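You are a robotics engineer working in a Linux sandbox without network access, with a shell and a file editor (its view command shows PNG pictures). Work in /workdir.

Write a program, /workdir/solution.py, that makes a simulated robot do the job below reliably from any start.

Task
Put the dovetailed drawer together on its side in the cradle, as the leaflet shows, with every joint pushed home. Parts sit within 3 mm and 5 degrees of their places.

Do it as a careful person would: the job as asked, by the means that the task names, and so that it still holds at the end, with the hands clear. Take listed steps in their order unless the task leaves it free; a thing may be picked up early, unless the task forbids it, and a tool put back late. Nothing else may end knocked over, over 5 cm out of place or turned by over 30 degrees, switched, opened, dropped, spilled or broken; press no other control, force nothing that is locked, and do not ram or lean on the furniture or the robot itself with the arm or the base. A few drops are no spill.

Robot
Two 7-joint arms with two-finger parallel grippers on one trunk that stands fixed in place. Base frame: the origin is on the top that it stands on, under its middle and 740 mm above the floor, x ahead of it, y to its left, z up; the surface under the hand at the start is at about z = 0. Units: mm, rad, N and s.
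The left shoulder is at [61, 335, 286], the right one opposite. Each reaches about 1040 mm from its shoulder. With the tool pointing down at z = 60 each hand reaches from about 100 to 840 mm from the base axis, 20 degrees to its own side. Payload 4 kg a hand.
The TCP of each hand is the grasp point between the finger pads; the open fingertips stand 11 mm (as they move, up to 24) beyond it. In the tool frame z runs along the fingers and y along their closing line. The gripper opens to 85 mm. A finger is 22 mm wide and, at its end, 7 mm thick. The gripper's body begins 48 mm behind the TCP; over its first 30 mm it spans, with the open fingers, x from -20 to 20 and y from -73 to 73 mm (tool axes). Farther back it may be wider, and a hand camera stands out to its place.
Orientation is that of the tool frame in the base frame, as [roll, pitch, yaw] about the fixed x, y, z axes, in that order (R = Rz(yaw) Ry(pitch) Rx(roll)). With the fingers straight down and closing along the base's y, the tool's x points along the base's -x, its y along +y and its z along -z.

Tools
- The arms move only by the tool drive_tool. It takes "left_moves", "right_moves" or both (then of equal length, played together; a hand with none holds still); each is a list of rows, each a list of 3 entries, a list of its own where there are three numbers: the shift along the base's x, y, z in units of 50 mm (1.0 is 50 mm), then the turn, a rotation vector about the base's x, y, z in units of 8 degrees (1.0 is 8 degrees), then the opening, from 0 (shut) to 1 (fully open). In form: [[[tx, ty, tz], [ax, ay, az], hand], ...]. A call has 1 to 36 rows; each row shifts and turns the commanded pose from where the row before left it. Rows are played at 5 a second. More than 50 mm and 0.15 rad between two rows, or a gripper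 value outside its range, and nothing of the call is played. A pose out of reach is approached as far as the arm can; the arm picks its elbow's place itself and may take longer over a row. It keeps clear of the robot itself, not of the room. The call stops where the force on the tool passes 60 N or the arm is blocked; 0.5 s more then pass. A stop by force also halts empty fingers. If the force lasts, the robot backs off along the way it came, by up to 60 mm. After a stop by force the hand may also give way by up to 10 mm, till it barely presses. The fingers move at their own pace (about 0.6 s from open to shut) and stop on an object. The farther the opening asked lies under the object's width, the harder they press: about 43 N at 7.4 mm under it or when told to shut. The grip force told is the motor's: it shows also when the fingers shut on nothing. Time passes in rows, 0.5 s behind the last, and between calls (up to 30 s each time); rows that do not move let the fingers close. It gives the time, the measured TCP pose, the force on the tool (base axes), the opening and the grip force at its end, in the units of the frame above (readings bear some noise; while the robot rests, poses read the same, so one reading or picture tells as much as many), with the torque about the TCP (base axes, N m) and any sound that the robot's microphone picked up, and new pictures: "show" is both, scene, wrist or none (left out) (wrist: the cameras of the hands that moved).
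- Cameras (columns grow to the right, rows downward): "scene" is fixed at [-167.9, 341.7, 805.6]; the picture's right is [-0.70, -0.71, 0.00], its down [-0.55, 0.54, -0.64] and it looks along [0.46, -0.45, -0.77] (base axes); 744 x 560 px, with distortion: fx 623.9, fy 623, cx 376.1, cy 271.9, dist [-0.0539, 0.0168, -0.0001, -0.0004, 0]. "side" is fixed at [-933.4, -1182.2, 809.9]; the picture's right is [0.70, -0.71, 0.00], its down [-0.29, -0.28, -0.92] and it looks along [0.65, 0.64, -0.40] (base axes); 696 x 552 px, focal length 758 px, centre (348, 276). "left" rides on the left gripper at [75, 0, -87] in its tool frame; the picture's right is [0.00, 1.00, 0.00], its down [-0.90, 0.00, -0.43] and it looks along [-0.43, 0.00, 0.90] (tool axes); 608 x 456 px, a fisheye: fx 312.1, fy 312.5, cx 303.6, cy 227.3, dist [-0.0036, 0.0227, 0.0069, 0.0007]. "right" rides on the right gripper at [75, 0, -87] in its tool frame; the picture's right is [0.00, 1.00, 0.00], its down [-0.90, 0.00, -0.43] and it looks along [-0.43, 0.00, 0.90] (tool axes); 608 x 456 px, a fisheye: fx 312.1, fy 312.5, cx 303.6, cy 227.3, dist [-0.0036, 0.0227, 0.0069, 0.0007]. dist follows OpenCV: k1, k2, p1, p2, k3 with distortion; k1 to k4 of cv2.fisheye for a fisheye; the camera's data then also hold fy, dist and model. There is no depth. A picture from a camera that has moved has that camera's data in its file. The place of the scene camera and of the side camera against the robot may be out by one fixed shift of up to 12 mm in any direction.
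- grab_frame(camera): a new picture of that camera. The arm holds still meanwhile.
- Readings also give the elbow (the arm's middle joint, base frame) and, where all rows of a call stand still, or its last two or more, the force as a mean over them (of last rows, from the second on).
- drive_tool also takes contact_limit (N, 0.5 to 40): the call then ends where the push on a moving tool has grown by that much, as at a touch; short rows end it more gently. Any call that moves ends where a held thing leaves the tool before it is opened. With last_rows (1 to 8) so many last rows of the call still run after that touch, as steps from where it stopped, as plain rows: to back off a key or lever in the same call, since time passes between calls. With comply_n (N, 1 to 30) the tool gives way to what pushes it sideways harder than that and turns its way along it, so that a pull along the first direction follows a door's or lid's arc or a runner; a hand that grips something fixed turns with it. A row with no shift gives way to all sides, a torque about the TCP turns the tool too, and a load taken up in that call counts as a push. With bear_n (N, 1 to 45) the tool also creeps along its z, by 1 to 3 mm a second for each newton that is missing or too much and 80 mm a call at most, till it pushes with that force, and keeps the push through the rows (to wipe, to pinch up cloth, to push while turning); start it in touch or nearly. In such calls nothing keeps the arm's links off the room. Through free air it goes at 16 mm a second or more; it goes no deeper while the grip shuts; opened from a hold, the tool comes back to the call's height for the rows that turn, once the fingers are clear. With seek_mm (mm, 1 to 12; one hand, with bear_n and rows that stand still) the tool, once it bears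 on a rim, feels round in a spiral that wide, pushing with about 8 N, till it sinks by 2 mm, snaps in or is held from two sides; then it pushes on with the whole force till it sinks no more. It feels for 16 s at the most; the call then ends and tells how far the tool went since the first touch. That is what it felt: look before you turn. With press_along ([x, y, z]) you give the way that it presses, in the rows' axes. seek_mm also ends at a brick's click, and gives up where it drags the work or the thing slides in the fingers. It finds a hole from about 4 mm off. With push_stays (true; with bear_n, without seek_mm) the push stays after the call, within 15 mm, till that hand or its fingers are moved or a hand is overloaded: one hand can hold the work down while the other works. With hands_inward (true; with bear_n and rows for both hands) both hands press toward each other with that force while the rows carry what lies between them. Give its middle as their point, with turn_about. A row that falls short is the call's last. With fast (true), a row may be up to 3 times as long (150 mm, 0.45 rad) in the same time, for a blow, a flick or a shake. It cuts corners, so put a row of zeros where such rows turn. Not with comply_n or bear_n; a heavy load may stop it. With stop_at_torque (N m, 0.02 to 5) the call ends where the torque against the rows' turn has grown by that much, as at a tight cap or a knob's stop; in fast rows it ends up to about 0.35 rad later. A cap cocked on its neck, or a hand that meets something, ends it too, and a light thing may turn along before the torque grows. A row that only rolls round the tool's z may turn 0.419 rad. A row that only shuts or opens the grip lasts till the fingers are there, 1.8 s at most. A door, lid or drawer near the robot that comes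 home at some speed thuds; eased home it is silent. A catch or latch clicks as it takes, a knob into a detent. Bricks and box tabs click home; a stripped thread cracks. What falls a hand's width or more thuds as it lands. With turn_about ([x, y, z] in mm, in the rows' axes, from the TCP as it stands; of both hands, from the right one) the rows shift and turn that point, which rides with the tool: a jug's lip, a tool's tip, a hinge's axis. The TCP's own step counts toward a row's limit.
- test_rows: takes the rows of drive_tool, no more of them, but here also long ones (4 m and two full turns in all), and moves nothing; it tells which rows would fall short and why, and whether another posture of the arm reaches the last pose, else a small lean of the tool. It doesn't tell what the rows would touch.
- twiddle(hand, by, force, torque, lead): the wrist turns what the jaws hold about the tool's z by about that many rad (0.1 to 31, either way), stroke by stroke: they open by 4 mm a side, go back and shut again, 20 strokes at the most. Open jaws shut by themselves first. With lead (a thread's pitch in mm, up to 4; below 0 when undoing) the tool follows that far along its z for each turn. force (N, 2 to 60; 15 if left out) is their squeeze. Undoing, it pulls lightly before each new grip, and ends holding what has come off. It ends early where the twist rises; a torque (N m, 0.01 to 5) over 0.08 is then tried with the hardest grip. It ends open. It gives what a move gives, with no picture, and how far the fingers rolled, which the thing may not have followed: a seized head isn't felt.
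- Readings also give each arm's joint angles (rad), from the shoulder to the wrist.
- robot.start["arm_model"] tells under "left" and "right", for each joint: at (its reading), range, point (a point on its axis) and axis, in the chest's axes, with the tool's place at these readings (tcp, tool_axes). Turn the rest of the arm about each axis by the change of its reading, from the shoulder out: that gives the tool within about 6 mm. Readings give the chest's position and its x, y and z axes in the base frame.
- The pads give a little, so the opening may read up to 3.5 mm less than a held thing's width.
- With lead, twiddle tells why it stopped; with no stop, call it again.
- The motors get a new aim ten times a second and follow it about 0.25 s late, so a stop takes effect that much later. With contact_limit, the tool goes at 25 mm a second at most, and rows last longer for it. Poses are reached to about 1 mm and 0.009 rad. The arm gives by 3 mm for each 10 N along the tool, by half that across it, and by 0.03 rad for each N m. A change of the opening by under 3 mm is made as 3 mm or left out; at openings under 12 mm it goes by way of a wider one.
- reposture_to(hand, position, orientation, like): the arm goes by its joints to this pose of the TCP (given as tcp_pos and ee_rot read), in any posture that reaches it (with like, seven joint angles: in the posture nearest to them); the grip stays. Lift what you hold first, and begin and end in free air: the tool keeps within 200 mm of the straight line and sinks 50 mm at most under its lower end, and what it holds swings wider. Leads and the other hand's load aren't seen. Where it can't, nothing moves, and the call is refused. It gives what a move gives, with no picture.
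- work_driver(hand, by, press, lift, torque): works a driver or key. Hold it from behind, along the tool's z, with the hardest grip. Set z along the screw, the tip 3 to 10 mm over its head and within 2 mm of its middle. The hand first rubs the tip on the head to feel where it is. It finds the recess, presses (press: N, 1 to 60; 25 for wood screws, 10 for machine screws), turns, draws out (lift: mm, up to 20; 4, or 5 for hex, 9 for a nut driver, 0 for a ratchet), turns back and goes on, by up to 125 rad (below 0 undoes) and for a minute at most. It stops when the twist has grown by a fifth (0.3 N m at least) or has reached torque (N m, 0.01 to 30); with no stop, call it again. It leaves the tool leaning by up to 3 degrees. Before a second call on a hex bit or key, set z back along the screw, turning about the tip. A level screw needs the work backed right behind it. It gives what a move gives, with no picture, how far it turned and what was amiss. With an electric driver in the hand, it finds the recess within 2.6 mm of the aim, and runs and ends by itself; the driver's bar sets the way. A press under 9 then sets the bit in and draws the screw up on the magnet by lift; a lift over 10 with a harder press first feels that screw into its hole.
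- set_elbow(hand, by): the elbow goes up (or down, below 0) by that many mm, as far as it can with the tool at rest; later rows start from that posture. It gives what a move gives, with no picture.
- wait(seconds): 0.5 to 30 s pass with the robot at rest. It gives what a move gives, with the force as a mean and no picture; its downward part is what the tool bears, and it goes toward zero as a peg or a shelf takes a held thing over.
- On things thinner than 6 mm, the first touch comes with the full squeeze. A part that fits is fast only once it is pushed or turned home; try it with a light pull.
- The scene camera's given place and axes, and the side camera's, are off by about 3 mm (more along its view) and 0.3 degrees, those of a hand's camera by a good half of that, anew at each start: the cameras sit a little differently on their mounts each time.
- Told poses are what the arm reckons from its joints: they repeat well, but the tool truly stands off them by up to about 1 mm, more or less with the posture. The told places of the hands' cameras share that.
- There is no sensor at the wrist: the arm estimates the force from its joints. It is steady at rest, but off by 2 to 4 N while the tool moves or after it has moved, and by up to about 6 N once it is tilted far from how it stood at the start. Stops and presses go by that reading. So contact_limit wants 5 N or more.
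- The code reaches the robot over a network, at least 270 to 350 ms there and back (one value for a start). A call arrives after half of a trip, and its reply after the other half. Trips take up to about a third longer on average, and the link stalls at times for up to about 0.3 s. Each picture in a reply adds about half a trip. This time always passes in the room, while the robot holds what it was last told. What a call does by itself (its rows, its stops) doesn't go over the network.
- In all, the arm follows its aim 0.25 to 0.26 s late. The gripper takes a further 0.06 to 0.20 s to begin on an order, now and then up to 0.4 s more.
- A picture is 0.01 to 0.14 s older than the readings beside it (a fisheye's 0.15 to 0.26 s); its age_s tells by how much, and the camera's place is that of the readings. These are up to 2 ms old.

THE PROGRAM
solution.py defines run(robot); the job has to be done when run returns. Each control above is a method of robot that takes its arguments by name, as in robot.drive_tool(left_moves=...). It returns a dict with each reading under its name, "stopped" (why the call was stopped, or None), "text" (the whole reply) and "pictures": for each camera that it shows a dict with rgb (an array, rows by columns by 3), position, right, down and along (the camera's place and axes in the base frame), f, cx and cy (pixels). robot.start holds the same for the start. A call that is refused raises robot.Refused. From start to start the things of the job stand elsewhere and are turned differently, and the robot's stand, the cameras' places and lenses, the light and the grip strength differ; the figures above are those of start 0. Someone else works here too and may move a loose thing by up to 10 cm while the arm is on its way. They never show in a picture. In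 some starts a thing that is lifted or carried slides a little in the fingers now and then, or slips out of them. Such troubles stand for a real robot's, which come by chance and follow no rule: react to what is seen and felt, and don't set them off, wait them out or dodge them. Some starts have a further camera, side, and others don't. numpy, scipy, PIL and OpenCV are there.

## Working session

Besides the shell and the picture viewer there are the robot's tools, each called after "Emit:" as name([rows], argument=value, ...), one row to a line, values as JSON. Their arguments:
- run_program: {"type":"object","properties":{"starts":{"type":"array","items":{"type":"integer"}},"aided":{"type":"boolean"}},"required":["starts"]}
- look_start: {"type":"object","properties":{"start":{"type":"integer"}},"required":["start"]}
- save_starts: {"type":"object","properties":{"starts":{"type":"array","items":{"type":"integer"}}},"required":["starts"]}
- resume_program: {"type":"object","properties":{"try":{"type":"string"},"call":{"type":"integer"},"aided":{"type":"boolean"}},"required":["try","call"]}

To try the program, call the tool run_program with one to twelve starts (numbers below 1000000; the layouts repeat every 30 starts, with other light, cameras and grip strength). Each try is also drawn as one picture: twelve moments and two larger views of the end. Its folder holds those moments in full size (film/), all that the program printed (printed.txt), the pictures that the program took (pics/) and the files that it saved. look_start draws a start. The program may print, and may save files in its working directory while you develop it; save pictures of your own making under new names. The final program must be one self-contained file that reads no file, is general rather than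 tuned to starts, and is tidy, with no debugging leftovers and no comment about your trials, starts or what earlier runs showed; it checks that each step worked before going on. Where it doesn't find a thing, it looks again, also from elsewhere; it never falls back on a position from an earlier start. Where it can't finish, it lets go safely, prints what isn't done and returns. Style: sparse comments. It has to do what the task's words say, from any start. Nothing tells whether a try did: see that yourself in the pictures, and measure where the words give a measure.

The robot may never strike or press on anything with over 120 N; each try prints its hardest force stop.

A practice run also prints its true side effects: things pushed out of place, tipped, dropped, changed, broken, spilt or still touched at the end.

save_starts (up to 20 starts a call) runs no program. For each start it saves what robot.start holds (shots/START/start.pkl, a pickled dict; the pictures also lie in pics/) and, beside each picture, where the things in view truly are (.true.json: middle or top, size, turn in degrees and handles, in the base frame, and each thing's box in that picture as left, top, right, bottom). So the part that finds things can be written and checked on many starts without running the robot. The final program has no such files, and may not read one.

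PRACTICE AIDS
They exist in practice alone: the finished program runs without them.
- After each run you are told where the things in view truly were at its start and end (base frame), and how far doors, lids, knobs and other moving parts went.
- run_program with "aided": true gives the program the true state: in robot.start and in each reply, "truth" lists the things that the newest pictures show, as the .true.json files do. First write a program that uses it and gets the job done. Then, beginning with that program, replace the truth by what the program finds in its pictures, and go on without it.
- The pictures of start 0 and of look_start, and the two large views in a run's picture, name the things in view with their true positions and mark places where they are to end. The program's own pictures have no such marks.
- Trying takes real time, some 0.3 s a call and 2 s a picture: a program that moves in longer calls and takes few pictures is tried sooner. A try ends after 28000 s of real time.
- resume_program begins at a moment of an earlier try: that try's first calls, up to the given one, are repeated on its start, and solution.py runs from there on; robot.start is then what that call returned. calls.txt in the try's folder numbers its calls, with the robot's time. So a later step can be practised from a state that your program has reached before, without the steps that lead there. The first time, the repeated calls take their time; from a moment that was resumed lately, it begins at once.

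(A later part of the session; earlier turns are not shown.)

```bash
cd /workdir; cat src/c_fit.py src/d_hand.py
```

```text
# ---------------------------------------------------------------- pictures

class View:
    """A picture from a hand's fisheye camera; points are given in the camera's frame."""

    def __init__(self, picture):
        self.rgb = np.asarray(picture["rgb"])[..., :3].astype(np.float32)
        u, _, v = np.linalg.svd(np.array([picture["right"], picture["down"], picture["along"]], float).T)
        self.told = pose(picture["position"], u @ v)
        self.focal = np.array([picture["f"], picture["fy"]])
        self.centre = np.array([picture["cx"], picture["cy"]])
        self.dist = np.asarray(picture["dist"], float)
        self.size = np.array(self.rgb.shape[1::-1])
        self.shares = None

    def stretch(self, angle):
        a2, k = angle * angle, self.dist
        return 1 + a2 * (k[0] + a2 * (k[1] + a2 * (k[2] + a2 * k[3])))

    def project(self, P):
        r = np.hypot(P[..., 0], P[..., 1]) + 1e-9
        angle = np.minimum(np.arctan2(r, P[..., 2]), 1.5)
        return P[..., :2] * (angle * self.stretch(angle) / r)[..., None] * self.focal + self.centre

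    def rays(self, uv):
        flat = (uv - self.centre) / self.focal
        angle = r = np.linalg.norm(flat, axis=-1, keepdims=True) + 1e-9
        for _ in range(6):
            angle = r / self.stretch(angle)
        return np.concatenate([flat / r * np.sin(angle), np.cos(angle)], -1)

    def shows(self, uv, margin=4):
        inside = ((uv > margin) & (uv < self.size - 1 - margin)).all(-1)
        return inside & (np.linalg.norm((uv - self.centre) / self.focal, axis=-1) < 1.12)


def sample(image, uv):
    flat = uv.reshape(-1, 2).astype(np.float32)
    padded = np.zeros((-(-len(flat) // 512) * 512 or 512, 2), np.float32)
    padded[:len(flat)] = flat
    out = cv2.remap(image, padded.reshape(-1, 512, 2), None, cv2.INTER_LINEAR, borderMode=cv2.BORDER_REPLICATE)
    return out.reshape(len(padded), -1)[:len(flat)].reshape(uv.shape[:-1] + image.shape[2:])


def visible_edges(view, shape, T, blockers=()):
    """Edge samples of a shape that the camera sees; T and the blockers' poses are in its frame."""
    P = shape.points + 0.12 * shape.outward
    keep = np.flatnonzero(view.shows(view.project(apply(T, P))))
    keep = keep[shape.entry(inv(T)[:3, 3], P[keep]) > 1]
    for solid, S in blockers:
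        to_solid = inv(S)
        keep = keep[solid.entry(to_solid[:3, 3], apply(to_solid @ T, P[keep] + 0.5 * shape.outward[keep])) > 1]
    uv = view.project(apply(T, shape.points[keep]))
    step = view.project(apply(T, shape.points[keep] + 0.5 * shape.along[keep])) - uv
    long_enough = np.linalg.norm(step, axis=1) * np.linalg.norm(apply(T, shape.points[keep]), axis=1) > 25
    normal = unit(step)[:, ::-1] * (1, -1)
    return keep[long_enough], uv[long_enough], normal[long_enough]


def crowded(uv, normal, gap=2.2):
    """Which samples have another edge running too close beside them to be told apart."""
    out = np.zeros(len(uv), bool)
    i, j = cKDTree(uv).query_pairs(4.0, output_type="ndarray").T
    across = np.abs(((uv[j] - uv[i]) * normal[i]).sum(1))
    close = (np.abs((normal[i] * normal[j]).sum(1)) > 0.9) & (across > 0.35) & (across < gap)
    out[i[close]] = out[j[close]] = True
    return out


def find_edges(view, uv, normal, reach):
    """Offset along each normal to the likeliest colour step, and how clear that step is."""
    s = np.arange(-np.ceil(2 * reach) - 2, np.ceil(2 * reach) + 2.1, 0.5)
    tangent = normal[:, ::-1] * (1, -1)
    lines = uv[:, None] + s[None, :, None] * normal[:, None]
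    colour = sum(sample(view.rgb, lines + t * tangent[:, None]) for t in (-1.2, 0, 1.2)) / 3
    slope = np.linalg.norm(ndimage.gaussian_filter1d(colour, 1.3, axis=1, order=1), axis=2) * 2
    contrast = slope / (colour.mean(2) + 45)
    peak = np.zeros(slope.shape, bool)
    peak[:, 2:-2] = ((slope[:, 1:-1] >= slope[:, :-2]) & (slope[:, 1:-1] > slope[:, 2:]))[:, 1:-1]
    clear = np.clip((contrast - 0.025) / 0.09, 0, 1)
    best = np.clip((peak * clear * (1 + np.minimum(contrast, 0.5)) * np.exp(-0.5 * (s / reach) ** 2)).argmax(1), 1, len(s) - 2)
    n = np.arange(len(uv))
    a, b, c = slope[n, best - 1], slope[n, best], slope[n, best + 1]
    offset = s[best] + 0.25 * np.clip((a - c) / np.minimum(a - 2 * b + c, -1e-6), -1, 1)
    return offset, (peak * clear)[n, best]


class Fit:
    """Moves parameters until the edges of shapes lie on the edges in the pictures.

    layout(x) lists (view, shape, pose in the camera's frame, blockers); spread is each
    parameter's prior deviation about zero.
    """

    def __init__(self, layout, spread, reaches=(5, 3.5, 2.5, 1.8, 1.2, 1.0, 1.0), start=None):
        spread = np.asarray(spread, float)
        x = np.zeros(len(spread)) if start is None else np.array(start, float)
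        delta = np.minimum(spread * 1e-2, 1e-3)
        for reach in reaches:
            self.matches = []
            for view, shape, T, blockers in layout(x):
                index, uv, normal = visible_edges(view, shape, T, blockers)
                offset, clear = find_edges(view, uv, normal, reach)
                weight = clear * np.where(crowded(uv, normal), 0.15, 1)
                # errors along one edge go together, so long edges count less for each sample
                weight /= np.sqrt(1 + np.bincount(shape.line[index], minlength=1)[shape.line[index]] / 6)
                self.matches.append((index, uv + offset[:, None] * normal, normal, weight, clear))
            weight = np.concatenate([m[3] for m in self.matches])
            r = self.residuals(layout(x))
            J = np.array([(self.residuals(layout(x + d)) - r) / d.sum() for d in np.diag(delta)]).T
            noise, step = max(0.45, 0.45 * reach), np.zeros(len(x))
            for _ in range(4):
                w = weight / noise ** 2 / (1 + ((r + J @ step) / (1.3 * noise)) ** 2) ** 2
                H = (J.T * w) @ J + np.diag(spread ** -2.0)
                step = -np.linalg.solve(H, (J.T * w) @ r + x / spread ** 2)
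            x = x + step
        self.x, self.covariance = x, np.linalg.inv(H)
        self.errors = self.residuals(layout(x))
        hit = np.concatenate([np.minimum(1, 2 * m[4]) for m in self.matches]) * np.exp(-0.5 * (self.errors / 0.9) ** 2)
        self.hits = np.split(hit, np.cumsum([len(m[0]) for m in self.matches])[:-1])
        self.count = len(hit)
        self.quality = hit.sum() / (len(hit) + 10)
        self.evidence = (hit - 0.4).sum()

    def residuals(self, placed):
        return np.concatenate([((view.project(apply(T, shape.points[index])) - target) * normal).sum(1)
                               for (view, shape, T, _), (index, target, normal, *_) in zip(placed, self.matches)])


# ---------------------------------------------------------------- the arms

DOWN = np.diag([-1.0, 1.0, -1.0])
MOUNT = pose([75.1, 0, -87.6], turn([-0.349, -0.349, 1.5427]))


def spin_of(R):
    """The part of a rotation that is about the vertical."""
    x, y, z, w = Rotation.from_matrix(R).as_quat()
    return (2 * np.arctan2(z, w) + np.pi) % (2 * np.pi) - np.pi


class Setback(Exception):
    pass


class Hand:
    def __init__(self, robot, name):
        self.robot, self.name = robot, name
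        self.side = 1 if name == "left" else -1
        self.read(robot.start)
        self.aim, self.opening = self.tool.copy(), min(1.0, self.width / 85)
        self.shoulder = np.array([61, self.side * 335, 286.0])
        self.mount, self.load, self.hold, self.span = MOUNT, None, None, 0

    def read(self, reply):
        def of(key):
            return np.array(reply[f"{self.name}_{key}"], float)
        self.tool = pose(of("tcp_pos"), Rotation.from_euler("xyz", of("ee_rot")).as_matrix())
        self.force, self.joints = of("force"), of("joint angles")
        self.width, self.squeeze = float(of("grip_width")), float(of("finger_force"))
        self.reply = reply

    def calibrate(self, view):
        """Finds how the camera sits on the hand from its sight of the open fingers."""
        pads = Shape(pad_pieces(self.width), step=1.5)
        links = Solid(hand_pieces(self.width)[2:6:2])

        def layout(x):
            T = inv(MOUNT @ twist(x))
            return [(view, pads, T, [(links, T)])]
        fit = max((Fit(layout, [1.5, 1.5, 3] + [0.002] * 3, (6, 4, 3, 2, 1.5, 1, 1), np.r_[start, 0, 0, 0])
                   for start in box((-1.5, 1.5), (-1.5, 1.5), (-4, 0, 4))), key=lambda f: f.evidence)
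        if fit.quality > 0.35:
            self.mount = MOUNT @ twist(fit.x)

    def path(self, start, goal, winding=0, pace=45.0):
        spin = spin_of(goal[:3, :3] @ start[:3, :3].T)
        lean = turn_of(turn(-spin * Z) @ goal[:3, :3] @ start[:3, :3].T)
        spin += 2 * np.pi * winding
        shift = goal[:3, 3] - start[:3, 3]
        n = int(max(np.linalg.norm(shift) / pace, (abs(spin) + np.linalg.norm(lean)) / 0.14)) + 1
        return [pose(start[:3, 3] + s * shift, turn(s * spin * Z) @ turn(s * lean) @ start[:3, :3])
                for s in np.arange(1, n + 1) / n]

    def rows(self, poses):
        return [[((b[:3, 3] - a[:3, 3]) / 50).tolist(), (turn_of(b[:3, :3] @ a[:3, :3].T) / (8 * DEG)).tolist(),
                 float(self.opening)] for a, b in zip([self.aim] + poses, poses)]

    def reaches(self, paths):
        marks = [T for path in paths for T in path[::-12][::-1]]
        return "short" not in self.robot.test_rows(**{self.name + "_moves": self.rows(marks)})["text"]

    def route(self, goals):
        """Paths through the goals, each turning the way round that the wrist allows; None if out of reach."""
        legs = list(zip([self.aim] + goals, goals))
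        paths = [self.path(*leg) for leg in legs]
        if self.reaches(paths):
            return paths
        for i, (start, goal) in enumerate(legs):
            if not self.reaches(paths[:i + 1]):
                spin = spin_of(goal[:3, :3] @ start[:3, :3].T)
                paths[i] = self.path(start, goal, -np.sign(spin))
                if abs(spin) < 0.02 or not self.reaches(paths[:i + 1]):
                    return None
        return paths

    def play(self, poses, show=None, **options):
        """Drives through the poses; returns why the arm stopped early, or None."""
        while poses:
            now, poses = poses[:36], poses[36:]
            if show and not poses:
                options["show"] = show
            self.read(self.robot.drive_tool(**{self.name + "_moves": self.rows(now)}, **options))
            stopped = self.reply["stopped"] or ("out of reach" if "out of reach" in self.reply["text"] else None)
            self.aim = self.tool.copy() if stopped else now[-1]
            if self.load and self.width < self.span - 3.6:
                name, self.load = self.load.name, None
                raise Setback(f"the {name} slipped out of the fingers")
            if stopped:
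                return stopped
        return None

    def move(self, goal, pace=45.0, rest=1, **options):
        return self.play(self.path(self.aim, goal, pace=pace) + [goal] * rest, **options)

    def grip(self, width):
        self.opening = min(1.0, width / 85)
        return self.play([self.aim] * 4)

    def view(self):
        """A picture from where the hand rests, with the camera's place and the hand as it stands in the way."""
        pictures = self.reply.get("pictures") or {}
        if self.name not in pictures:
            pictures = self.robot.grab_frame(camera=self.name)["pictures"]
        view = View(pictures[self.name])
        view.tool, view.mount = self.tool, self.mount
        view.from_base = inv(self.tool @ self.mount)
        view.hand = (Solid(hand_pieces(self.width)), inv(self.mount))
        return view
```

```bash
cd /workdir; cat src/e_find.py src/f_plan.py
```

```text
# ---------------------------------------------------------------- finding things

# Colours against the grey top, as rows of log brightness, log red/green and log green/blue.
COLOURS = {
    "grey": [(-3.0, 0.02, 0.0), (-0.3, 0.0, -0.01), (0.15, -0.01, -0.02)],
    "white": [(0.3, -0.04, -0.07), (0.6, -0.05, -0.1)],
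    "maple": [(-1.1, 0.21, 0.35), (-0.4, 0.15, 0.3), (0.0, 0.1, 0.23), (0.3, 0.03, 0.12), (0.5, 0.0, 0.04)],
    "beech": [(-1.7, 0.36, 0.5), (-0.8, 0.3, 0.42), (-0.3, 0.23, 0.3), (0.0, 0.17, 0.21), (0.25, 0.12, 0.14)],
    "walnut": [(-2.2, 0.45, 0.36), (-1.1, 0.31, 0.22), (-0.6, 0.22, 0.13), (-0.25, 0.15, 0.04)],
    "cherry": [(-1.7, 0.59, 0.44), (-1.0, 0.55, 0.41), (-0.4, 0.41, 0.28), (0.15, 0.24, 0.15)],
}
WOOD = ("maple", "beech", "walnut", "cherry")
SURE, GOOD, FAIR = 0.76, 0.62, 0.48
REACH = np.array([(40, -640), (560, 440)], float)
HALF_TURNS = [pose(R=np.diag(d)) for d in ((1, 1, 1), (1, -1, -1), (-1, 1, -1), (-1, -1, 1))]
ATTITUDES = np.array([np.eye(3), turn(90 * DEG * X), turn(90 * DEG * Y)])


def outline_mask(view, solid, T):
    """Half-size mask of where a solid at T (camera frame) stands in the picture."""
    mask = np.zeros(view.size[::-1] // 2, np.uint8)
    for corners, hull in zip(solid.pieces, solid.hulls):
        P = apply(T, np.vstack([corners, corners[hull.simplices].mean(1)]))
        if P[:, 2].min() > 5:
            cv2.fillConvexPoly(mask, cv2.convexHull(np.round(view.project(P) / 2).astype(np.int32)), 1)
    return cv2.dilate(mask, np.ones((3, 3), np.uint8)) > 0


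def colour_shares(view):
    """Half-size maps of how likely each pixel is of each colour; all zero where the hand hides the view."""
    if view.shares is None:
        logs = np.log(cv2.resize(view.rgb, None, fx=0.5, fy=0.5, interpolation=cv2.INTER_AREA) + 3)
        colour = np.dstack([logs[..., 1], logs[..., 0] - logs[..., 1], logs[..., 1] - logs[..., 2]])
        uv = np.dstack(np.meshgrid(*[2 * np.arange(n) + 0.5 for n in view.size // 2]))
        seen = view.shows(uv, 0) & ~outline_mask(view, *view.hand)
        camera = inv(view.from_base)
        rays = view.rays(uv) @ camera[:3, :3].T
        ground = camera[:2, 3] - rays[..., :2] * camera[2, 3] / np.minimum(rays[..., 2:], -0.01)
        on_top = seen & ((ground > REACH[0]) & (ground < REACH[1] - 100)).all(-1)
        pixels = colour[on_top if on_top.sum() > 3000 else seen]
        top = np.array([5.0, 0.04, 0.1])
        for width in (0.14, 0.1, 0.06, 0.06):
            apart = np.linalg.norm((pixels - top) * (0.15, 1, 0.7), axis=1)
            top = np.median(pixels[apart <= max(width, np.quantile(apart, 0.05))], axis=0)
        light, red, yellow = np.moveaxis(colour - top, 2, 0)
        likely = {}
        for name, rows in COLOURS.items():
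            at, reds, yellows = np.array(rows).T
            wide = (1 if name in WOOD else 0.7) * (1 + 0.5 * np.maximum(0, -light))
            far = (((red - np.interp(light, at, reds)) / 0.035) ** 2 + ((yellow - np.interp(light, at, yellows)) / 0.055) ** 2) \
                / wide ** 2 + ((light - np.clip(light, at[0], at[-1])) / 0.15) ** 2
            likely[name] = (1 + far / 8) ** -5
        total = sum(likely.values()) + 1e-9
        view.shares = {name: (seen * p / total).astype(np.float32) for name, p in likely.items()}
    return view.shares


def skin(centre, half, step):
    """Points on a box's faces, with normals as long as the area that each stands for."""
    points, normals = [], []
    counts = np.ceil(2 * np.asarray(half) / step).astype(int)
    for axis, sign in itertools.product(range(3), (1, -1)):
        lines = [h * ((2 * np.arange(n) + 1) / n - 1) for h, n in zip(half, counts)]
        lines[axis] = [sign * half[axis]]
        P = box(*lines)
        points.append(P + centre)
        normals.append(np.tile(sign * np.eye(3)[axis] * 4 * np.prod(half) / half[axis] / len(P), (len(P), 1)))
    return np.vstack(points), np.vstack(normals)


class Thing:
    """paint lists boxes (centre, half sizes, colours) that make up its coarse look; alike are
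    the half turns that leave it unchanged, unlike those that only its details tell apart."""

    def __init__(self, name, shape, paint, alike=(0,), unlike=(0,), home=None, entry=0):
        self.name, self.shape, self.paint, self.home, self.entry = name, shape, paint, home, entry
        self.alike, self.unlike = [HALF_TURNS[i] for i in alike], [HALF_TURNS[i] for i in unlike]
        self.half = np.array(paint[0][1], float)
        self.bounds = np.vstack([box(*np.c_[np.subtract(c, h), np.add(c, h)]) for c, h, _ in paint])
        self.body = Solid(np.split(self.bounds, len(paint)))
        self.core = skin(paint[0][0], np.maximum(0.1, self.half - 4), 8)[0]
        self.colours = {c for _, _, colours in paint for c in colours}
        self.loose, self.pose, self.fitted = home is not None, None, False


class Search:
    """Looks for the poses at which a thing's coarse look covers the most pixels of its colour."""

    def __init__(self, thing, views, known, area):
        self.thing, self.views, self.area, self.rng = thing, views, area, np.random.default_rng(0)
        self.maps = []
        for view in views:
            shares = colour_shares(view)
            claims = [(other.colours, outline_mask(view, other.body, view.from_base @ other.pose)) for other in known]
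            covered = sum((mask for _, mask in claims), np.zeros(shares["grey"].shape)) > 0
            maps = []
            for _, _, colours in thing.paint:
                worth = 0
                for colour, share in shares.items():
                    claimed = sum((mask for own, mask in claims if colour in own), np.zeros(share.shape)) > 0
                    gain = np.where(claimed, 0.15, 1) * colours[colour] if colour in colours else \
                        np.where(covered, 0.1, 1) * (-1 if colour == "grey" else -0.3)
                    worth = worth + gain * share
                maps.append(np.pad(worth.astype(np.float32), 1))
            self.maps.append(maps)

    def worth(self, k, patch, P):
        uv = np.clip((self.views[k].project(P) + 0.5) / 2 + 1, 0, self.views[k].size // 2 + 1).astype(int)
        return self.maps[k][patch][uv[..., 1], uv[..., 0]]

    def score(self, p, R, step):
        total = np.zeros(len(p))
        for patch, (centre, half, _) in enumerate(self.thing.paint):
            points, normals = (a.astype(np.float32) for a in skin(centre, half, step))
            for k, view in enumerate(self.views):
                at = apply(view.from_base, p).astype(np.float32)
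                near = np.flatnonzero(view.shows(view.project(at), -80))
                turned = (view.from_base[:3, :3] @ R[near]).astype(np.float32).transpose(0, 2, 1)
                P = points @ turned + at[near, None]
                area = np.maximum(0, -((normals @ turned) * P).sum(2)) / (P * P).sum(2) ** 1.5
                total[near] += (area * self.worth(k, patch, P)).sum(1) * view.focal.prod()
        return total

    def settle(self, p, R, rise):
        low = (R[:, 2] @ self.thing.bounds.T).min(1)
        p[:, :2] = np.clip(p[:, :2], *self.area)
        p[:, 2] = np.clip(p[:, 2], -low, rise - low)
        return p, R

    def scatter(self, count, attitudes):
        R = attitudes[self.rng.integers(len(attitudes), size=12 * count)]
        p, R = self.settle(np.c_[self.rng.uniform(*self.area, (len(R), 2)), np.zeros(len(R))], R, 0)
        worths = np.array([self.worth(k, 0, apply(view.from_base, p)) for k, view in enumerate(self.views)])
        chance = np.maximum(0, worths.sum(0) / ((worths != 0).sum(0) + 0.5)) ** 2 + 1e-4
        pick = self.rng.choice(len(p), count, p=chance / chance.sum())
        return p[pick], Rotation.from_rotvec(np.outer(self.rng.uniform(0, 2 * np.pi, count), Z)).as_matrix() @ R[pick]

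    def distinct(self, p, R, scores, count):
        ends = np.hstack([p, (np.abs(R) * self.thing.half).reshape(-1, 9)])
        chosen, left = [], np.argsort(-scores)
        while len(left) and len(chosen) < count:
            chosen.append(left[0])
            left = left[np.linalg.norm(ends[left] - ends[left[0]], axis=1) > 22]
        return p[chosen], R[chosen], scores[chosen]

    def best(self, attitudes, lean, rise, count=3, brood=14):
        size = self.thing.half.max()
        p, R = self.scatter(4000, attitudes)
        scores = self.score(p, R, size / 2)
        for keep, spread, step in ((30, 12, size / 3), (12, 6, size / 5), (6, 3, size / 9), (count + 1, 1.5, size / 12)):
            p, R, _ = self.distinct(p, R, scores, keep)
            scores = self.score(p, R, step)
            for _ in range(8):
                shape = (len(p) * brood, 6)
                noise = self.rng.normal(size=shape) * self.rng.choice([0, 0, 0.5, 1.2, 3], shape) * spread
                Q = R.repeat(brood, 0)
                turns = Rotation.from_rotvec(noise[:, 3:] * (lean, lean, 1) / (size + 20)).as_matrix()
                q, Q = self.settle(p.repeat(brood, 0) + (Q @ noise[:, :3, None])[..., 0], turns @ Q, rise)
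                tried = self.score(q, Q, step).reshape(-1, brood)
                better = np.flatnonzero(tried.max(1) > scores)
                pick = brood * better + tried.argmax(1)[better]
                p[better], R[better], scores[better] = q[pick], Q[pick], tried.max(1)[better]
        p, R, scores = self.distinct(p, R, scores, count)
        return [pose(a, b) for a, b, s in zip(p, R, scores) if s > max(0, 0.3 * scores[0])]


def refine(thing, T, views, known, shift=5.0, tilt=0.1, reaches=(5, 3.5, 2.5, 1.8, 1.2, 1.0)):
    """Fits a thing's edges near the pose T; the fit also gets the pose, and how much of it has the thing's colour."""
    def placed(x):
        return pose(T[:3, 3] + x[:3], turn(x[3:6]) @ T[:3, :3])

    def layout(x):
        at, slack = placed(x), np.r_[0, 0, x[6:]].reshape(-1, 2)
        return [(view, thing.shape, pose([*off, 0]) @ view.from_base @ at, hidden)
                for view, hidden, off in zip(views, blockers, slack)]

    blockers = [[view.hand] + [(k.body, view.from_base @ k.pose) for k in known] for view in views]
    spread = [shift] * 3 + [tilt] * 3 if thing.loose else [shift, shift, 1, 0.003, 0.003, tilt]
    fit = Fit(layout, spread + [0.8] * (2 * len(views) - 2), reaches)
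    fit.pose = placed(fit.x)
    fit.colour = colour_match(thing, [item[:1] + item[2:] for item in layout(fit.x)])
    points = apply(fit.pose, thing.core)
    buried = np.min([points[:, 2]] + [k.shape.gaps(apply(inv(k.pose), points)) for k in known], axis=0) < -1.5
    fit.merit = fit.quality * min(1, fit.colour / (0.7 if thing.loose else 0.5)) * max(0, 1 - 1.5 * buried.mean())
    return fit


def colour_match(thing, sights):
    points, normals = skin(*thing.paint[0][:2], 6)
    right = seen = 0
    for view, T, blockers in sights:
        P = apply(T, points)
        facing = -(normals @ T[:3, :3].T * unit(P)).sum(1)
        keep = (facing > 0) & view.shows(view.project(P))
        for solid, S in blockers:
            keep &= solid.entry(inv(S)[:3, 3], apply(inv(S), P)) > 1
        u, v = (view.project(P[keep]) / 2).astype(int).T
        shares = colour_shares(view)
        right += sum(shares[colour][v, u] for colour in thing.colours) @ facing[keep]
        seen += sum(share[v, u] for share in shares.values()) @ facing[keep]
    return right / (seen + 1)


def best_views(T, views, count):
    def cost(view):
        P = apply(view.from_base, T[:3, 3])
        solid, S = view.hand
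        hidden = not view.shows(view.project(P), 15) or solid.entry(inv(S)[:3, 3], apply(inv(S), P[None]))[0] < 1
        return np.linalg.norm(P) + 1000 * hidden
    return sorted(views, key=cost)[:count]


def polish(thing, fit, views, known, hops):
    """Tries the other ways round, and starts the fit again from poses nearby while it is poor."""
    rng = np.random.default_rng(0)
    for hop in range(hops + 1):
        if hop in (0, hops) or fit.merit > SURE:
            fit = max([fit] + [refine(thing, fit.pose @ flip, views, known) for flip in thing.unlike[1:]],
                      key=lambda f: f.evidence)
        if fit.merit > SURE or hop == hops:
            return fit
        nudge = rng.normal(size=6) * rng.choice([0, 1], 6) * (7, 7, 7, 0.08, 0.08, 0.08)
        fit = max(fit, refine(thing, fit.pose @ twist(nudge * (1 if thing.loose else np.array([1, 1, 0, 0, 0, 1]))), views, known),
                  key=lambda f: f.merit)


def locate(thing, views, known, area=REACH):
    """The best fit of a thing anywhere in the area: first as it usually stands, then lying in any way."""
    search, best = Search(thing, views, known, area), None
    stances = [(ATTITUDES[:1], 0, 10), (ATTITUDES, 0, 10), (ATTITUDES, 1, 32)] if thing.loose else [(ATTITUDES[:1], 0, 0)] * 3
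    for stance in stances:
        fits = [refine(thing, T, best_views(T, views, 4), known) for T in search.best(*stance)]
        for fit in sorted(fits, key=lambda f: -f.merit)[:2]:
            if fit.merit > 0.15:
                fit = polish(thing, fit, best_views(fit.pose, views, 4), known, 8)
                best = fit if best is None or fit.merit > best.merit else best
                if best.merit > GOOD:
                    return best
    return best


def make_things():
    """Everything to be found, large things first; homes are in the lower side's frame."""
    board = (HALF_WIDTH, BOARD / 2, INNER_HEIGHT / 2 + 8)
    middle, end, every, o = BOARD / 2 + INNER_HEIGHT / 2, HALF_LENGTH - BOARD / 2 + 0.5, (0, 1, 2, 3), (0, 0, 0)
    maple, beech, pale = {"maple": 1, "beech": 0.2}, {"beech": 1}, {"maple": 1, "beech": 1}
    plate = [((0, y, -10), (47, 8, 4), {"walnut": 3, "cherry": 2}) for y in (-116, 116)]
    things = [
        Thing("cradle", CRADLE, [((0, 0, -5), (44, 108, 7), pale), ((0, 0, 4), (27, 85, 2), maple)] + plate, unlike=(0, 3)),
        Thing("slotted block", BLOCK, [(o, (100, 37.5, 15), beech)]),
        Thing("bottom", PANEL, [(o, (2, 85, 51), pale)], alike=every, home=pose([19, 0, middle - 0.3]), entry=112),
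        Thing("panel block", PANEL_BLOCK, [(o, (27.5, 60, 15), beech)]),
        *[Thing(name + " divider", DIVIDER, [(o, (22, 4, 52), {"cherry": 1})], alike=every,
                home=pose([-6.2, y, middle - 0.6]), entry=GROOVE_DEPTH) for name, y in (("first", HOUSING), ("second", -HOUSING))],
        Thing("upper side", UPPER, [(o, (HALF_WIDTH, HALF_LENGTH - 2, BOARD / 2), maple)], unlike=every,
              home=pose([0, 0, 2 * middle]), entry=PIN_LENGTH),
        Thing("back", BACK, [(o, board, maple)], unlike=every, home=pose([0, -end, middle]), entry=PIN_LENGTH),
        Thing("front", FRONT, [(o, board, {"walnut": 1})], unlike=every, home=pose([0, end, middle]), entry=PIN_LENGTH),
        Thing("board rest", REST, [((0, 0, -3.5), (58, 7, 3.5), beech)] + [((x, 0, 0), (7, 34, 7), beech) for x in (-65, 65)])]
    return {thing.name: thing for thing in things}


# ---------------------------------------------------------------- choosing grasps

def column(x, y, radius, top):
    return prism([(x + radius * np.cos(t), y + radius * np.sin(t)) for t in np.arange(10) * np.pi / 5], (0, top))


STAND = Shape([box((-60, 72), (-45, 45), (0, 105)), column(0, 0, 26, 450),
               column(61, 335, 55, 340), column(61, -335, 55, 340)], step=8)
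CLEAR_HEIGHT, TALL = 160, 280


@functools.lru_cache(maxsize=None)
def hand_solid(width):
    return Solid(hand_pieces(width) + WRIST_PIECES)


class Grasp:
    """A way to hold a part: hold is its pose in the tool's frame, span its thickness between the pads."""

    def __init__(self, hold, span, cost):
        self.hold, self.span, self.cost = hold, span, cost
        self.opening = int(min(85, span + 22))


def grasps(part, T):
    """The ways to hold a part that lies at T, with the tool coming from above."""
    R, corners = T[:3, :3], apply(T, part.shape.corners if part.shape is not FRONT else BACK.corners)
    thin, wide, long = R.T[np.argsort(part.half)]
    frames = [(thin, long, 0), (thin, wide, 0), (wide, long, 0)]
    if abs(long[2]) < 0.6 and min(abs(thin[2]), abs(wide[2])) > 0.2:
        frames.append((unit(np.cross(long, Z)), long, 3))
    for closing, along, skew in frames + [(wide, thin, 0)]:
        down = np.cross(closing, along)
        down *= -np.sign(down[2])
        span, length, depth = (np.ptp(corners @ axis) for axis in (closing, along, down))
        if span > 70 or down[2] > -0.5:
            continue
        across = (corners @ closing).max() - span / 2 - T[:3, 3] @ closing
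        top = (corners @ down).min() - T[:3, 3] @ down
        pad = pad_pieces(span)[0] * (1, 0, 1)
        room = max(0, length / 2 - 14)
        for tilt, side, s in itertools.product(np.arange(-60, 61, 15) * DEG, (1, -1), np.linspace(-room, room, 7 if room > 20 else 1)):
            z = turn(tilt * closing) @ down
            axes = np.array([np.cross(side * closing, z), side * closing, z]).T
            if z[2] > -0.45 or skew and abs(tilt) > 0.3:
                continue
            tip = (pad @ axes.T @ down).max()
            bite = depth - 2 if skew else min(33, depth - 1.5)
            tool = pose(T[:3, 3] + across * closing + (s if room > 20 else 0) * along + (top + bite - tip) * down, axes)
            yield Grasp(inv(tool) @ T, span, skew + 3 * (span > 20))


class Planner:
    """Rates tool poses by how well they keep off the things around."""

    def __init__(self, part, things):
        self.solids = [(STAND, np.eye(4))] + [(t.shape, t.pose) for t in things]
        self.points = np.vstack([apply(T, shape.points[::2]) for shape, T in self.solids])
        outline = ConvexHull(np.vstack([self.points[:, :2], apply(part.pose, part.bounds)[:, :2]])).equations
        self.far_side = outline[outline[:, 0] > 0.5]

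    def cost(self, tool, width):
        """Infinite where the hand would touch something on its last way in."""
        if tool[2, 2] > -0.45:
            return np.inf
        hand = hand_solid(width)
        corners = apply(tool, hand.corners)
        if corners[:, 2].min() < 0.8:
            return np.inf
        P = apply(inv(tool), self.points)
        P = P[(np.abs(P[:, :2]) < 110).all(1) & (P[:, 2] < 45)]
        gap = min(hand.gaps(np.vstack([P, P + 25 * Z])).min(initial=30), *[
            shape.gaps(apply(inv(T), corners)).min() for shape, T in self.solids if len(shape.pieces) < 8])
        # what stands beyond the things that were found is unknown, and may be tall
        outside = (corners[corners[:, 2] < TALL, :2] @ self.far_side[:, :2].T + self.far_side[:, 2]).max(initial=0)
        lean = np.arccos(-tool[2, 2])
        return np.inf if gap < 1.5 or outside > 85 else 4 / gap + max(0, outside - 50) / 20 + 2 * lean ** 2 + 0.3 * (1 + tool[0, 0])


def fits_in_hand(part, grasp):
    hand = Solid(hand_solid(int(grasp.span) + 8).pieces[2:])
    return hand.gaps(apply(grasp.hold, part.shape.points[::3])).min() > 1.5


def within_reach(hand, tool):
    return 248 < np.linalg.norm(apply(tool, -310 * Z) - hand.shoulder) < 720
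```

```bash
cd /workdir; cat src/g_job.py tools/x_debug.py tools/ov.py tools/logs.py tools/b.sh
```

```text
# ---------------------------------------------------------------- the job

ORDER = ("front", "back", "bottom", "first divider", "second divider", "upper side")
RAILS = Solid(cradle_pieces())
LOOKOUTS = {"right": [(410, -360), (410, -110), (230, -130), (230, -430)],
            "left": [(410, 300), (410, 80), (230, 60), (230, 250)]}
PARKING = {"left": pose([300, 450, 360], DOWN), "right": pose([300, -520, 360], DOWN)}


class Job:
    def __init__(self, robot):
        self.hands = [Hand(robot, "right"), Hand(robot, "left")]
        self.things = make_things()
        self.cradle, self.parts = self.things["cradle"], [self.things[name] for name in ORDER]
        self.views = []

    def known(self, *but):
        return [t for t in self.things.values() if t.pose is not None and t not in but]

    # ---- getting about

    def height(self, hand, tool, load=None):
        """The tool's height at which the hand and its load pass over everything."""
        points = hand_solid(85).corners
        for part, hold in [load or (hand.load, hand.hold)]:
            points = np.vstack([points, apply(hold, part.shape.corners)]) if part else points
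        return max(tool[2, 3], CLEAR_HEIGHT - (points @ tool[2, :3]).min())

    def legs(self, hand, start, goal, load=None):
        z = max(self.height(hand, start, load), self.height(hand, goal, load))
        return [pose([*T[:2, 3], z], T[:3, :3]) for T in (start, goal)] + [goal]

    def travel(self, hand, goal, show=None):
        """Up, across and down to the goal, with the other hand out of the way; False if out of reach."""
        for other in self.hands:
            if other is not hand and goal is not PARKING[hand.name]:
                self.park(other)
        paths = hand.route(self.legs(hand, hand.aim, goal))
        if paths is None:
            return False
        stopped = hand.play(sum(paths, []) + [goal] * 2, show)
        if stopped:
            raise Setback(f"the {hand.name} hand was stopped on its way: {stopped}")
        return True

    def park(self, hand):
        if np.linalg.norm(hand.aim[:3, 3] - PARKING[hand.name][:3, 3]) > 20:
            self.travel(hand, PARKING[hand.name])

    def look_from(self, hand, spot):
        for yaw in (0, -0.4, 0.4, -0.8, 0.8):
            if self.travel(hand, pose(spot, turn(yaw * Z) @ DOWN), "wrist"):
                return [hand.view()]
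        return []

    # ---- finding

    def survey(self, offset=0):
        self.views = [view for hand in self.hands for x, y in LOOKOUTS[hand.name]
                      for view in self.look_from(hand, [x - abs(offset), y + offset, 330])]
        for thing in self.known():
            if not self.follow(thing, best_views(thing.pose, self.views, 4)):
                thing.pose = None
        for thing in self.things.values():
            if thing.pose is None:
                self.accept(thing, locate(thing, self.views, self.known()))
            if thing is self.cradle and thing.pose is not None:
                self.review(best_views(thing.pose, self.views, 4), self.parts)

    def accept(self, thing, fit):
        if fit is None or fit.merit < (FAIR if thing.loose or thing is self.cradle else 0.3):
            return False
        thing.pose = fit.pose
        return True

    def follow(self, thing, views, hops=4):
        """Updates a thing's pose if these views show it near where it was."""
        known = self.known(thing)
        return self.accept(thing, polish(thing, refine(thing, thing.pose, views, known, 4, 0.05), views, known, hops))

    def inspect(self, centre):
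        hand = min(self.hands, key=lambda h: np.linalg.norm(h.shoulder - centre))
        return [view for dx, dy in ((-20, -70), (-20, 70), (40, 0))
                for view in self.look_from(hand, [np.clip(centre[0] + dx, 160, 430), centre[1] + dy, 270])]

    def find(self, part):
        """Looks for a part where it was, then round there, then everywhere."""
        if part.pose is not None:
            centre = part.pose[:3, 3]
            views = self.inspect(centre)
            area = np.clip([centre[:2] - 150, centre[:2] + 150], *REACH)
            if views and self.accept(part, locate(part, views, self.known(part), area)):
                return
        for offset in (0, 45):
            part.pose = None
            self.survey(offset)
            if part.pose is not None:
                return
        raise Setback(f"the {part.name} is nowhere to be seen")

    def review(self, views, parts):
        """Checks which of these parts sit in their places."""
        for part in parts:
            home = self.cradle.pose @ part.home
            fit = refine(part, home, views, self.known(part), 2, 0.02)
            off = twist_of(inv(home) @ fit.pose)
            part.fitted = fit.merit > FAIR and np.linalg.norm(off[:3]) < 2.6 and np.linalg.norm(off[3:]) < 4 * DEG
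            note("review", part.name, fit=fit, off=off, ok=part.fitted)
            if fit.merit > FAIR:
                part.pose = fit.pose

    # ---- picking

    def options(self, part, T, goals, planner):
        """Grasps that suit both the part at T and one of the goals, best first."""
        found = []
        for grasp in grasps(part, T):
            ends = [(planner.cost(goal @ inv(grasp.hold), int(grasp.span) + 10), goal) for goal in goals]
            ends = [end for end in ends if end[0] < np.inf]
            start = planner.cost(T @ inv(grasp.hold), grasp.opening) if ends else np.inf
            if start < np.inf and fits_in_hand(part, grasp):
                for cost, goal in ends:
                    lever = np.linalg.norm((goal @ inv(grasp.hold))[:2, 3] - goal[:2, 3])
                    found.append((grasp.cost + start + 1.5 * cost + lever / 25, grasp, goal))
        return sorted(found, key=lambda option: option[0])

    def reachable(self, part, options, tries=10):
        rated = [(cost + np.linalg.norm(hand.shoulder - part.pose[:3, 3]) / 400, hand, grasp, goal)
                 for cost, grasp, goal in options for hand in self.hands
                 if all(within_reach(hand, T @ inv(grasp.hold)) for T in (part.pose, goal))]
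        for cost, hand, grasp, goal in sorted(rated, key=lambda option: option[0])[:tries]:
            start, end = part.pose @ inv(grasp.hold), goal @ inv(grasp.hold)
            way = self.legs(hand, hand.aim, start @ pose(-70 * Z)) + [start] + self.legs(hand, start, end, (part, grasp.hold))
            if hand.route(way):
                note("plan", part.name, hand=hand.name, cost=cost, span=grasp.span, start=twist_of(start @ pose(R=DOWN)), end=twist_of(end @ pose(R=DOWN)))
                return hand, grasp, goal
        return None

    def plan(self, part):
        planner = Planner(part, self.known(part))
        homes = [self.cradle.pose @ part.home @ flip for flip in part.alike]
        choice = self.reachable(part, self.options(part, part.pose, homes, planner))
        if choice:
            return (*choice, True)
        raise Setback(f"there is no way to take hold of the {part.name}")

    def pick(self, hand, part, grasp):
        """Returns False if the part isn't where it was seen."""
        hand.opening, views = grasp.opening / 85, []
        for back in (100, 50):
            before, goal = part.pose, part.pose @ inv(grasp.hold) @ pose(-back * Z)
            if views:
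                hand.move(goal, rest=2, show="wrist")
            elif not self.travel(hand, goal, "wrist"):
                return False
            views.append(hand.view())
            if not self.follow(part, views):
                return False
            part.pose = min((part.pose @ flip for flip in part.alike), key=lambda T: angle_between(T, before))
            note("approach", part.name, off=twist_of(inv(before) @ part.pose))
            if angle_between(part.pose, before) > 0.25 or np.linalg.norm((part.pose - before)[:3, 3]) > 15:
                return False
        goal = part.pose @ inv(grasp.hold)
        goal[2, 3] += max(0, 1.5 - apply(goal, hand_solid(int(grasp.span)).corners)[:, 2].min())
        hand.move(goal @ pose(-45 * Z), rest=0)
        if hand.move(goal, pace=6, contact_limit=8) and np.linalg.norm((hand.tool - goal)[:3, 3]) > 3:
            hand.move(goal @ pose(-60 * Z))
            raise Setback(f"the fingers met something on their way to the {part.name}")
        hand.grip(0)
        note("grip", part.name, width=hand.width, squeeze=hand.squeeze, force=hand.force)
        if not grasp.span - 3.6 < hand.width < grasp.span + 5:
            hand.grip(grasp.opening)
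            hand.move(goal @ pose(-60 * Z))
            raise Setback(f"the fingers missed the {part.name}")
        hand.load, hand.span, hand.hold = part, grasp.span, inv(hand.tool) @ part.pose
        hand.hold[:3, :3], hand.hold[1, 3] = grasp.hold[:3, :3], grasp.hold[1, 3]
        hand.move(shifted(hand.aim, 30 * Z), pace=10, rest=0)
        return True

    # ---- fitting

    def sight(self, hand, slack=0.0):
        """Measures the lower side, the fitted parts and the held part against each other in one picture."""
        view, fitted, held = hand.view(), [p for p in self.parts if p.fitted], [hand.load] if hand.load else []
        shapes = [SIDE] + [p.shape for p in fitted + held]

        def poses(x):
            frame, *rest = [twist(part) for part in x.reshape(-1, 6)]
            frame = self.cradle.pose @ frame
            return [frame] + [frame @ p.home @ T for p, T in zip(fitted, rest)] + [hand.tool @ rest[-1] @ hand.hold for _ in held]

        def layout(x):
            placed = [(shape, view.from_base @ T) for shape, T in zip(shapes, poses(x))]
            return [(view, shape, T, [view.hand, (RAILS, placed[0][1])] + placed[:i] + placed[i + 1:])
                    for i, (shape, T) in enumerate(placed)]

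        spread = [2, 2, 1.5, 0.003, 0.003, 0.005] + [0.5, 1, 0.4, 0.015, 0.008, 0.01] * len(fitted) \
            + [0.2 + slack, 0.2, 0.2 + slack, 0.003, 0.002 + slack / 60, 0.003] * len(held)
        start = np.r_[twist_of(inv(self.cradle.pose) @ self.frame), np.zeros(len(spread) - 6)]
        fit = Fit(layout, spread, (6, 4, 3, 2, 1.4, 1, 1), start)
        self.frame, *rest = poses(fit.x)
        for part, T, hits in zip(fitted + held, rest, fit.hits[1:]):
            part.pose, part.seen = T, hits.sum() / (len(hits) + 5)
        if held:
            hand.hold = inv(hand.tool) @ hand.load.pose
        note("sight", held and held[0].name, fit=fit, layout=layout, q=[h.mean() if len(h) else 0 for h in fit.hits], n=[len(h) for h in fit.hits],
             x=list(fit.x.reshape(-1, 6)))

    def seat(self, part):
        """Where the part has to go; the bottom and the upper side follow the front and the back."""
        T = part.home
        if part.half[1] > 50:
            level = (0, 0, INNER_HEIGHT / 2)
            a, b = (apply(inv(self.frame) @ end.pose, level) - apply(end.home, level) for end in self.parts[:2])
            T = pose((a + b) / 2 * (1, 1, 0), turn((b - a)[0] / (2 * HALF_LENGTH - BOARD) * Z)) @ T
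        return pose((self.frame @ T)[:3, 3], turn(spin_of((self.frame @ T)[:3, :3]) * Z))

    def insert(self, hand, part, goal):
        flip = min(part.alike, key=lambda f: angle_between(self.cradle.pose @ part.home @ f, goal))
        hand.hold, self.frame = hand.hold @ flip, self.cradle.pose
        wide = part.half[1] > 50
        aside = (-45, 0) if wide else (0, -np.sign(part.home[1, 3]) * 22)
        sweep = np.array((0, 1.2) if part.shape is DIVIDER else (1.2, 0.5))

        def over(height, offset=(0, 0)):
            return self.seat(part) @ pose([*offset, height]) @ inv(hand.hold)

        def error():
            return twist_of(inv(self.seat(part)) @ hand.tool @ hand.hold)

        def wiggle(top, bottom, sweep, sink=0.3):
            heights = np.arange(top, bottom, -sink)
            k = np.arange(len(heights))
            offsets = sweep * np.sin(np.c_[k * np.pi / 3, k * np.pi / 3 if sweep[0] < sweep[1] else k * np.pi / 8])
            stop = hand.play([over(h, o) for h, o in zip(heights, offsets)] + [over(bottom)], contact_limit=12)
            note("wiggle", part.name, to=bottom, error=error(), force=hand.force, stop=bool(stop))
            return not stop and error()[2] < bottom + 2.5

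        if not self.travel(hand, over(part.entry + 45, aside), "wrist"):
            raise Setback("the cradle is out of reach")
        for attempt in range(4):
            if attempt:
                hand.move(over(part.entry + 45), pace=8, rest=0)
                hand.move(over(part.entry + 45, aside), rest=2, show="wrist")
            self.sight(hand, 2)
            hand.move(over(part.entry + 45), rest=0)
            hand.move(over(part.entry + 5), pace=8, rest=2, show="wrist", contact_limit=10)
            self.sight(hand)
            hand.move(over(part.entry + 3), rest=2)
            note("hover", part.name, error=error())
            if not wiggle(part.entry + 2, part.entry - (22 if part.shape is PANEL else 4), sweep * (1 + 0.2 * attempt)):
                continue
            if part.shape is PANEL:
                self.sight(hand)
            if wide:
                stop = hand.move(over(6.5), pace=3, contact_limit=12)
                note("down", part.name, error=error(), force=hand.force, stop=bool(stop))
                if stop or not wiggle(6.5, 0.5, np.array((1.0, 0)) if part.shape is PANEL else np.array((0.4, 1.0))):
                    continue
            hand.move(over(0), pace=2, contact_limit=14)
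            hand.move(over(-5), pace=2, rest=2)
            note("press", part.name, error=error(), force=hand.force)
            if error()[2] < 2:
                break
        else:
            raise Setback(f"the {part.name} doesn't go in")
        part.fitted = True
        self.release(hand)
        self.sight(hand)

    def release(self, hand):
        hand.load = None
        hand.grip(hand.span + 12)
        hand.move(hand.aim @ pose(-80 * Z), pace=20, rest=2, show="wrist")

    def run(self):
        for hand in self.hands:
            hand.calibrate(hand.view())
            hand.move(pose([*hand.aim[:2, 3], max(340, hand.aim[2, 3])], hand.aim[:3, :3]))
        self.survey()
        for _ in range(10):
            part = next((p for p in self.parts if not p.fitted), None)
            if part is None:
                break
            try:
                if part.pose is None:
                    self.find(part)
                hand, grasp, goal, direct = self.plan(part)
                if not self.pick(hand, part, grasp):
                    self.find(part)
                    continue
                self.insert(hand, part, goal)
            except Setback as why:
                print(why)
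                break
        for hand in self.hands:
            self.park(hand)


def run(robot):
    Job(robot).run()

import pickle, time, traceback
np.set_printoptions(precision=2,suppress=True,linewidth=250)
LOG=[]; CALLS=[0]; OUT=open('notes.txt','w'); T0=time.time()
def fmt(v):
    if isinstance(v,Fit): return 'q%.2f'%v.quality+(' c%.2f m%.2f'%(v.colour,v.merit) if hasattr(v,'merit') else '')+' n%d'%v.count
    if isinstance(v,np.ndarray) and v.shape==(6,): return '[%.2f %.2f %.2f | %.0f %.0f %.0f]'%tuple(v*[1,1,1,1e3,1e3,1e3])
    if isinstance(v,(list,tuple)): return '('+' '.join(map(fmt,v))+')'
    if isinstance(v,(float,np.floating)): return '%.2f'%v
    return str(v)
def note(tag,name='',**k):
    lay=k.pop('layout',None)
    OUT.write('#%d v%d %s %s '%(CALLS[0],len(LOG)-1,tag,name)+' '.join(f'{a}={fmt(b)}' for a,b in k.items())+'\n'); OUT.flush()
    if lay is not None:
        names={id(v):n for n,v in globals().items() if isinstance(v,Shape)}
        pl=lay(k['fit'].x)
        LOG[-1][2].setdefault('overlay',[]).extend((names[id(sh)],T,m[0],h) for (v,sh,T,_),m,h in zip(pl,k['fit'].matches,k['fit'].hits))
_view=Hand.view
def view(self):
    v=_view(self); d=dict(v.__dict__); d['rgb']=v.rgb.astype(np.uint8); d['hand']=None
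    job=JOB[0]
    LOG.append(('view',d,dict(hand=self.name,width=self.width,truth=self.reply.get('truth'),load=self.load and self.load.name,hold=self.hold,call=CALLS[0],
        things={n:(t.pose,t.fitted) for n,t in job.things.items()})))
    return v
Hand.view=view
_accept=Job.accept
def accept(self,thing,fit):
    ok=_accept(self,thing,fit)
    note('accept',thing.name,ok=ok,**({} if fit is None else dict(fit=fit,pose=twist_of(fit.pose))))
    return ok
Job.accept=accept
_play=Hand.play
def play(self,*a,**k):
    try: r=_play(self,*a,**k)
    except Setback as e:
        note('SETBACK',str(e),text=self.reply['text'][-300:],w=self.width); raise
    if r and 'changed by as much' not in r: note('STOP',r,f=self.force)
    extra=[l for l in self.reply['text'].split('\n') if any(w in l for w in ('thud','click','sound','slid','slip','heard'))]
    if extra: note('TEXT',str(extra))
    return r
Hand.play=play
class Counting:
    def __init__(s,r): s.r=r; s.start=r.start; s.Refused=r.Refused
    def __getattr__(s,n):
        f=getattr(s.r,n)
        def g(**k):
            CALLS[0]+=1; return f(**k)
        return g
JOB=[None]
def run(robot):
    try:
        JOB[0]=Job(Counting(robot)); JOB[0].run()
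        print('fitted',[int(p.fitted) for p in JOB[0].parts],'calls',CALLS[0],'views',len(LOG))
    except Exception: print(traceback.format_exc()[-700:])
    finally: pickle.dump(LOG,open('log.pkl','wb'))
from logs import *
run=sys.argv[1]; log=load_log(run); sc=float(sys.argv[2]); ims=[]
roi=[int(a) for a in sys.argv[3].split(',')] if ',' in sys.argv[3] else None
for a in sys.argv[4:]:
    raw=a.endswith('r'); i=int(a.rstrip('r')); _,v,k=log[i]
    im=cv2.resize((255*(v.rgb/255)**0.75).astype(np.uint8),None,fx=sc,fy=sc,interpolation=cv2.INTER_CUBIC)
    if not raw:
      for n,T,idx,hits in k.get('overlay',[]):
        uv=v.project(apply(T,getattr(S,n).points[idx]))
        for p,h in zip(uv,hits): cv2.circle(im,tuple(int(round(c*16)) for c in (p+0.5)*sc-0.5),int(16*max(.8,sc/3.5)),(0,160,255) if h>0.5 else (255,0,0),-1,cv2.LINE_AA,4)
    if roi: im=im[int(roi[1]*sc):int(roi[3]*sc),int(roi[0]*sc):int(roi[2]*sc)].copy()
    cv2.putText(im,a,(5,22),0,.8,(255,255,0),2); ims.append(im)
sheet(ims,'tmp/a.png',1900)
from load import *
def load_log(run):
    out=[]
    for tag,d,k in pickle.load(open(glob.glob(f'/workdir/runs/{run}/log.pkl')[0],'rb')):
        v=View.__new__(View); v.__dict__.update(d); v.rgb=v.rgb.astype(np.float32); v.shares=None
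        v.hand=(Solid(hand_pieces(k.get('width',85))),inv(v.mount)); out.append((tag,v,k))
    return out
def things(log):
    d={}
    for _,_,k in log:
        for t in k.get('truth') or []: d[(t['name'],tuple(t.get('centre',[0])))]=t
    return list(d.values())
if __name__=='__main__':
    ims=[]
    for r in sys.argv[1:]:
        ims+=[cv2.resize(v.rgb.astype(np.uint8),None,fx=.78,fy=.78,interpolation=cv2.INTER_AREA) for t,v,k in load_log(r) if t!='start']
    sheet(ims,'tmp/a.png',1920)
cd /workdir; cat src/*.py tools/x_debug.py > solution.py; python -m pyflakes solution.py 2>/dev/null; python -c "import ast;ast.parse(open('/workdir/solution.py').read())"
```

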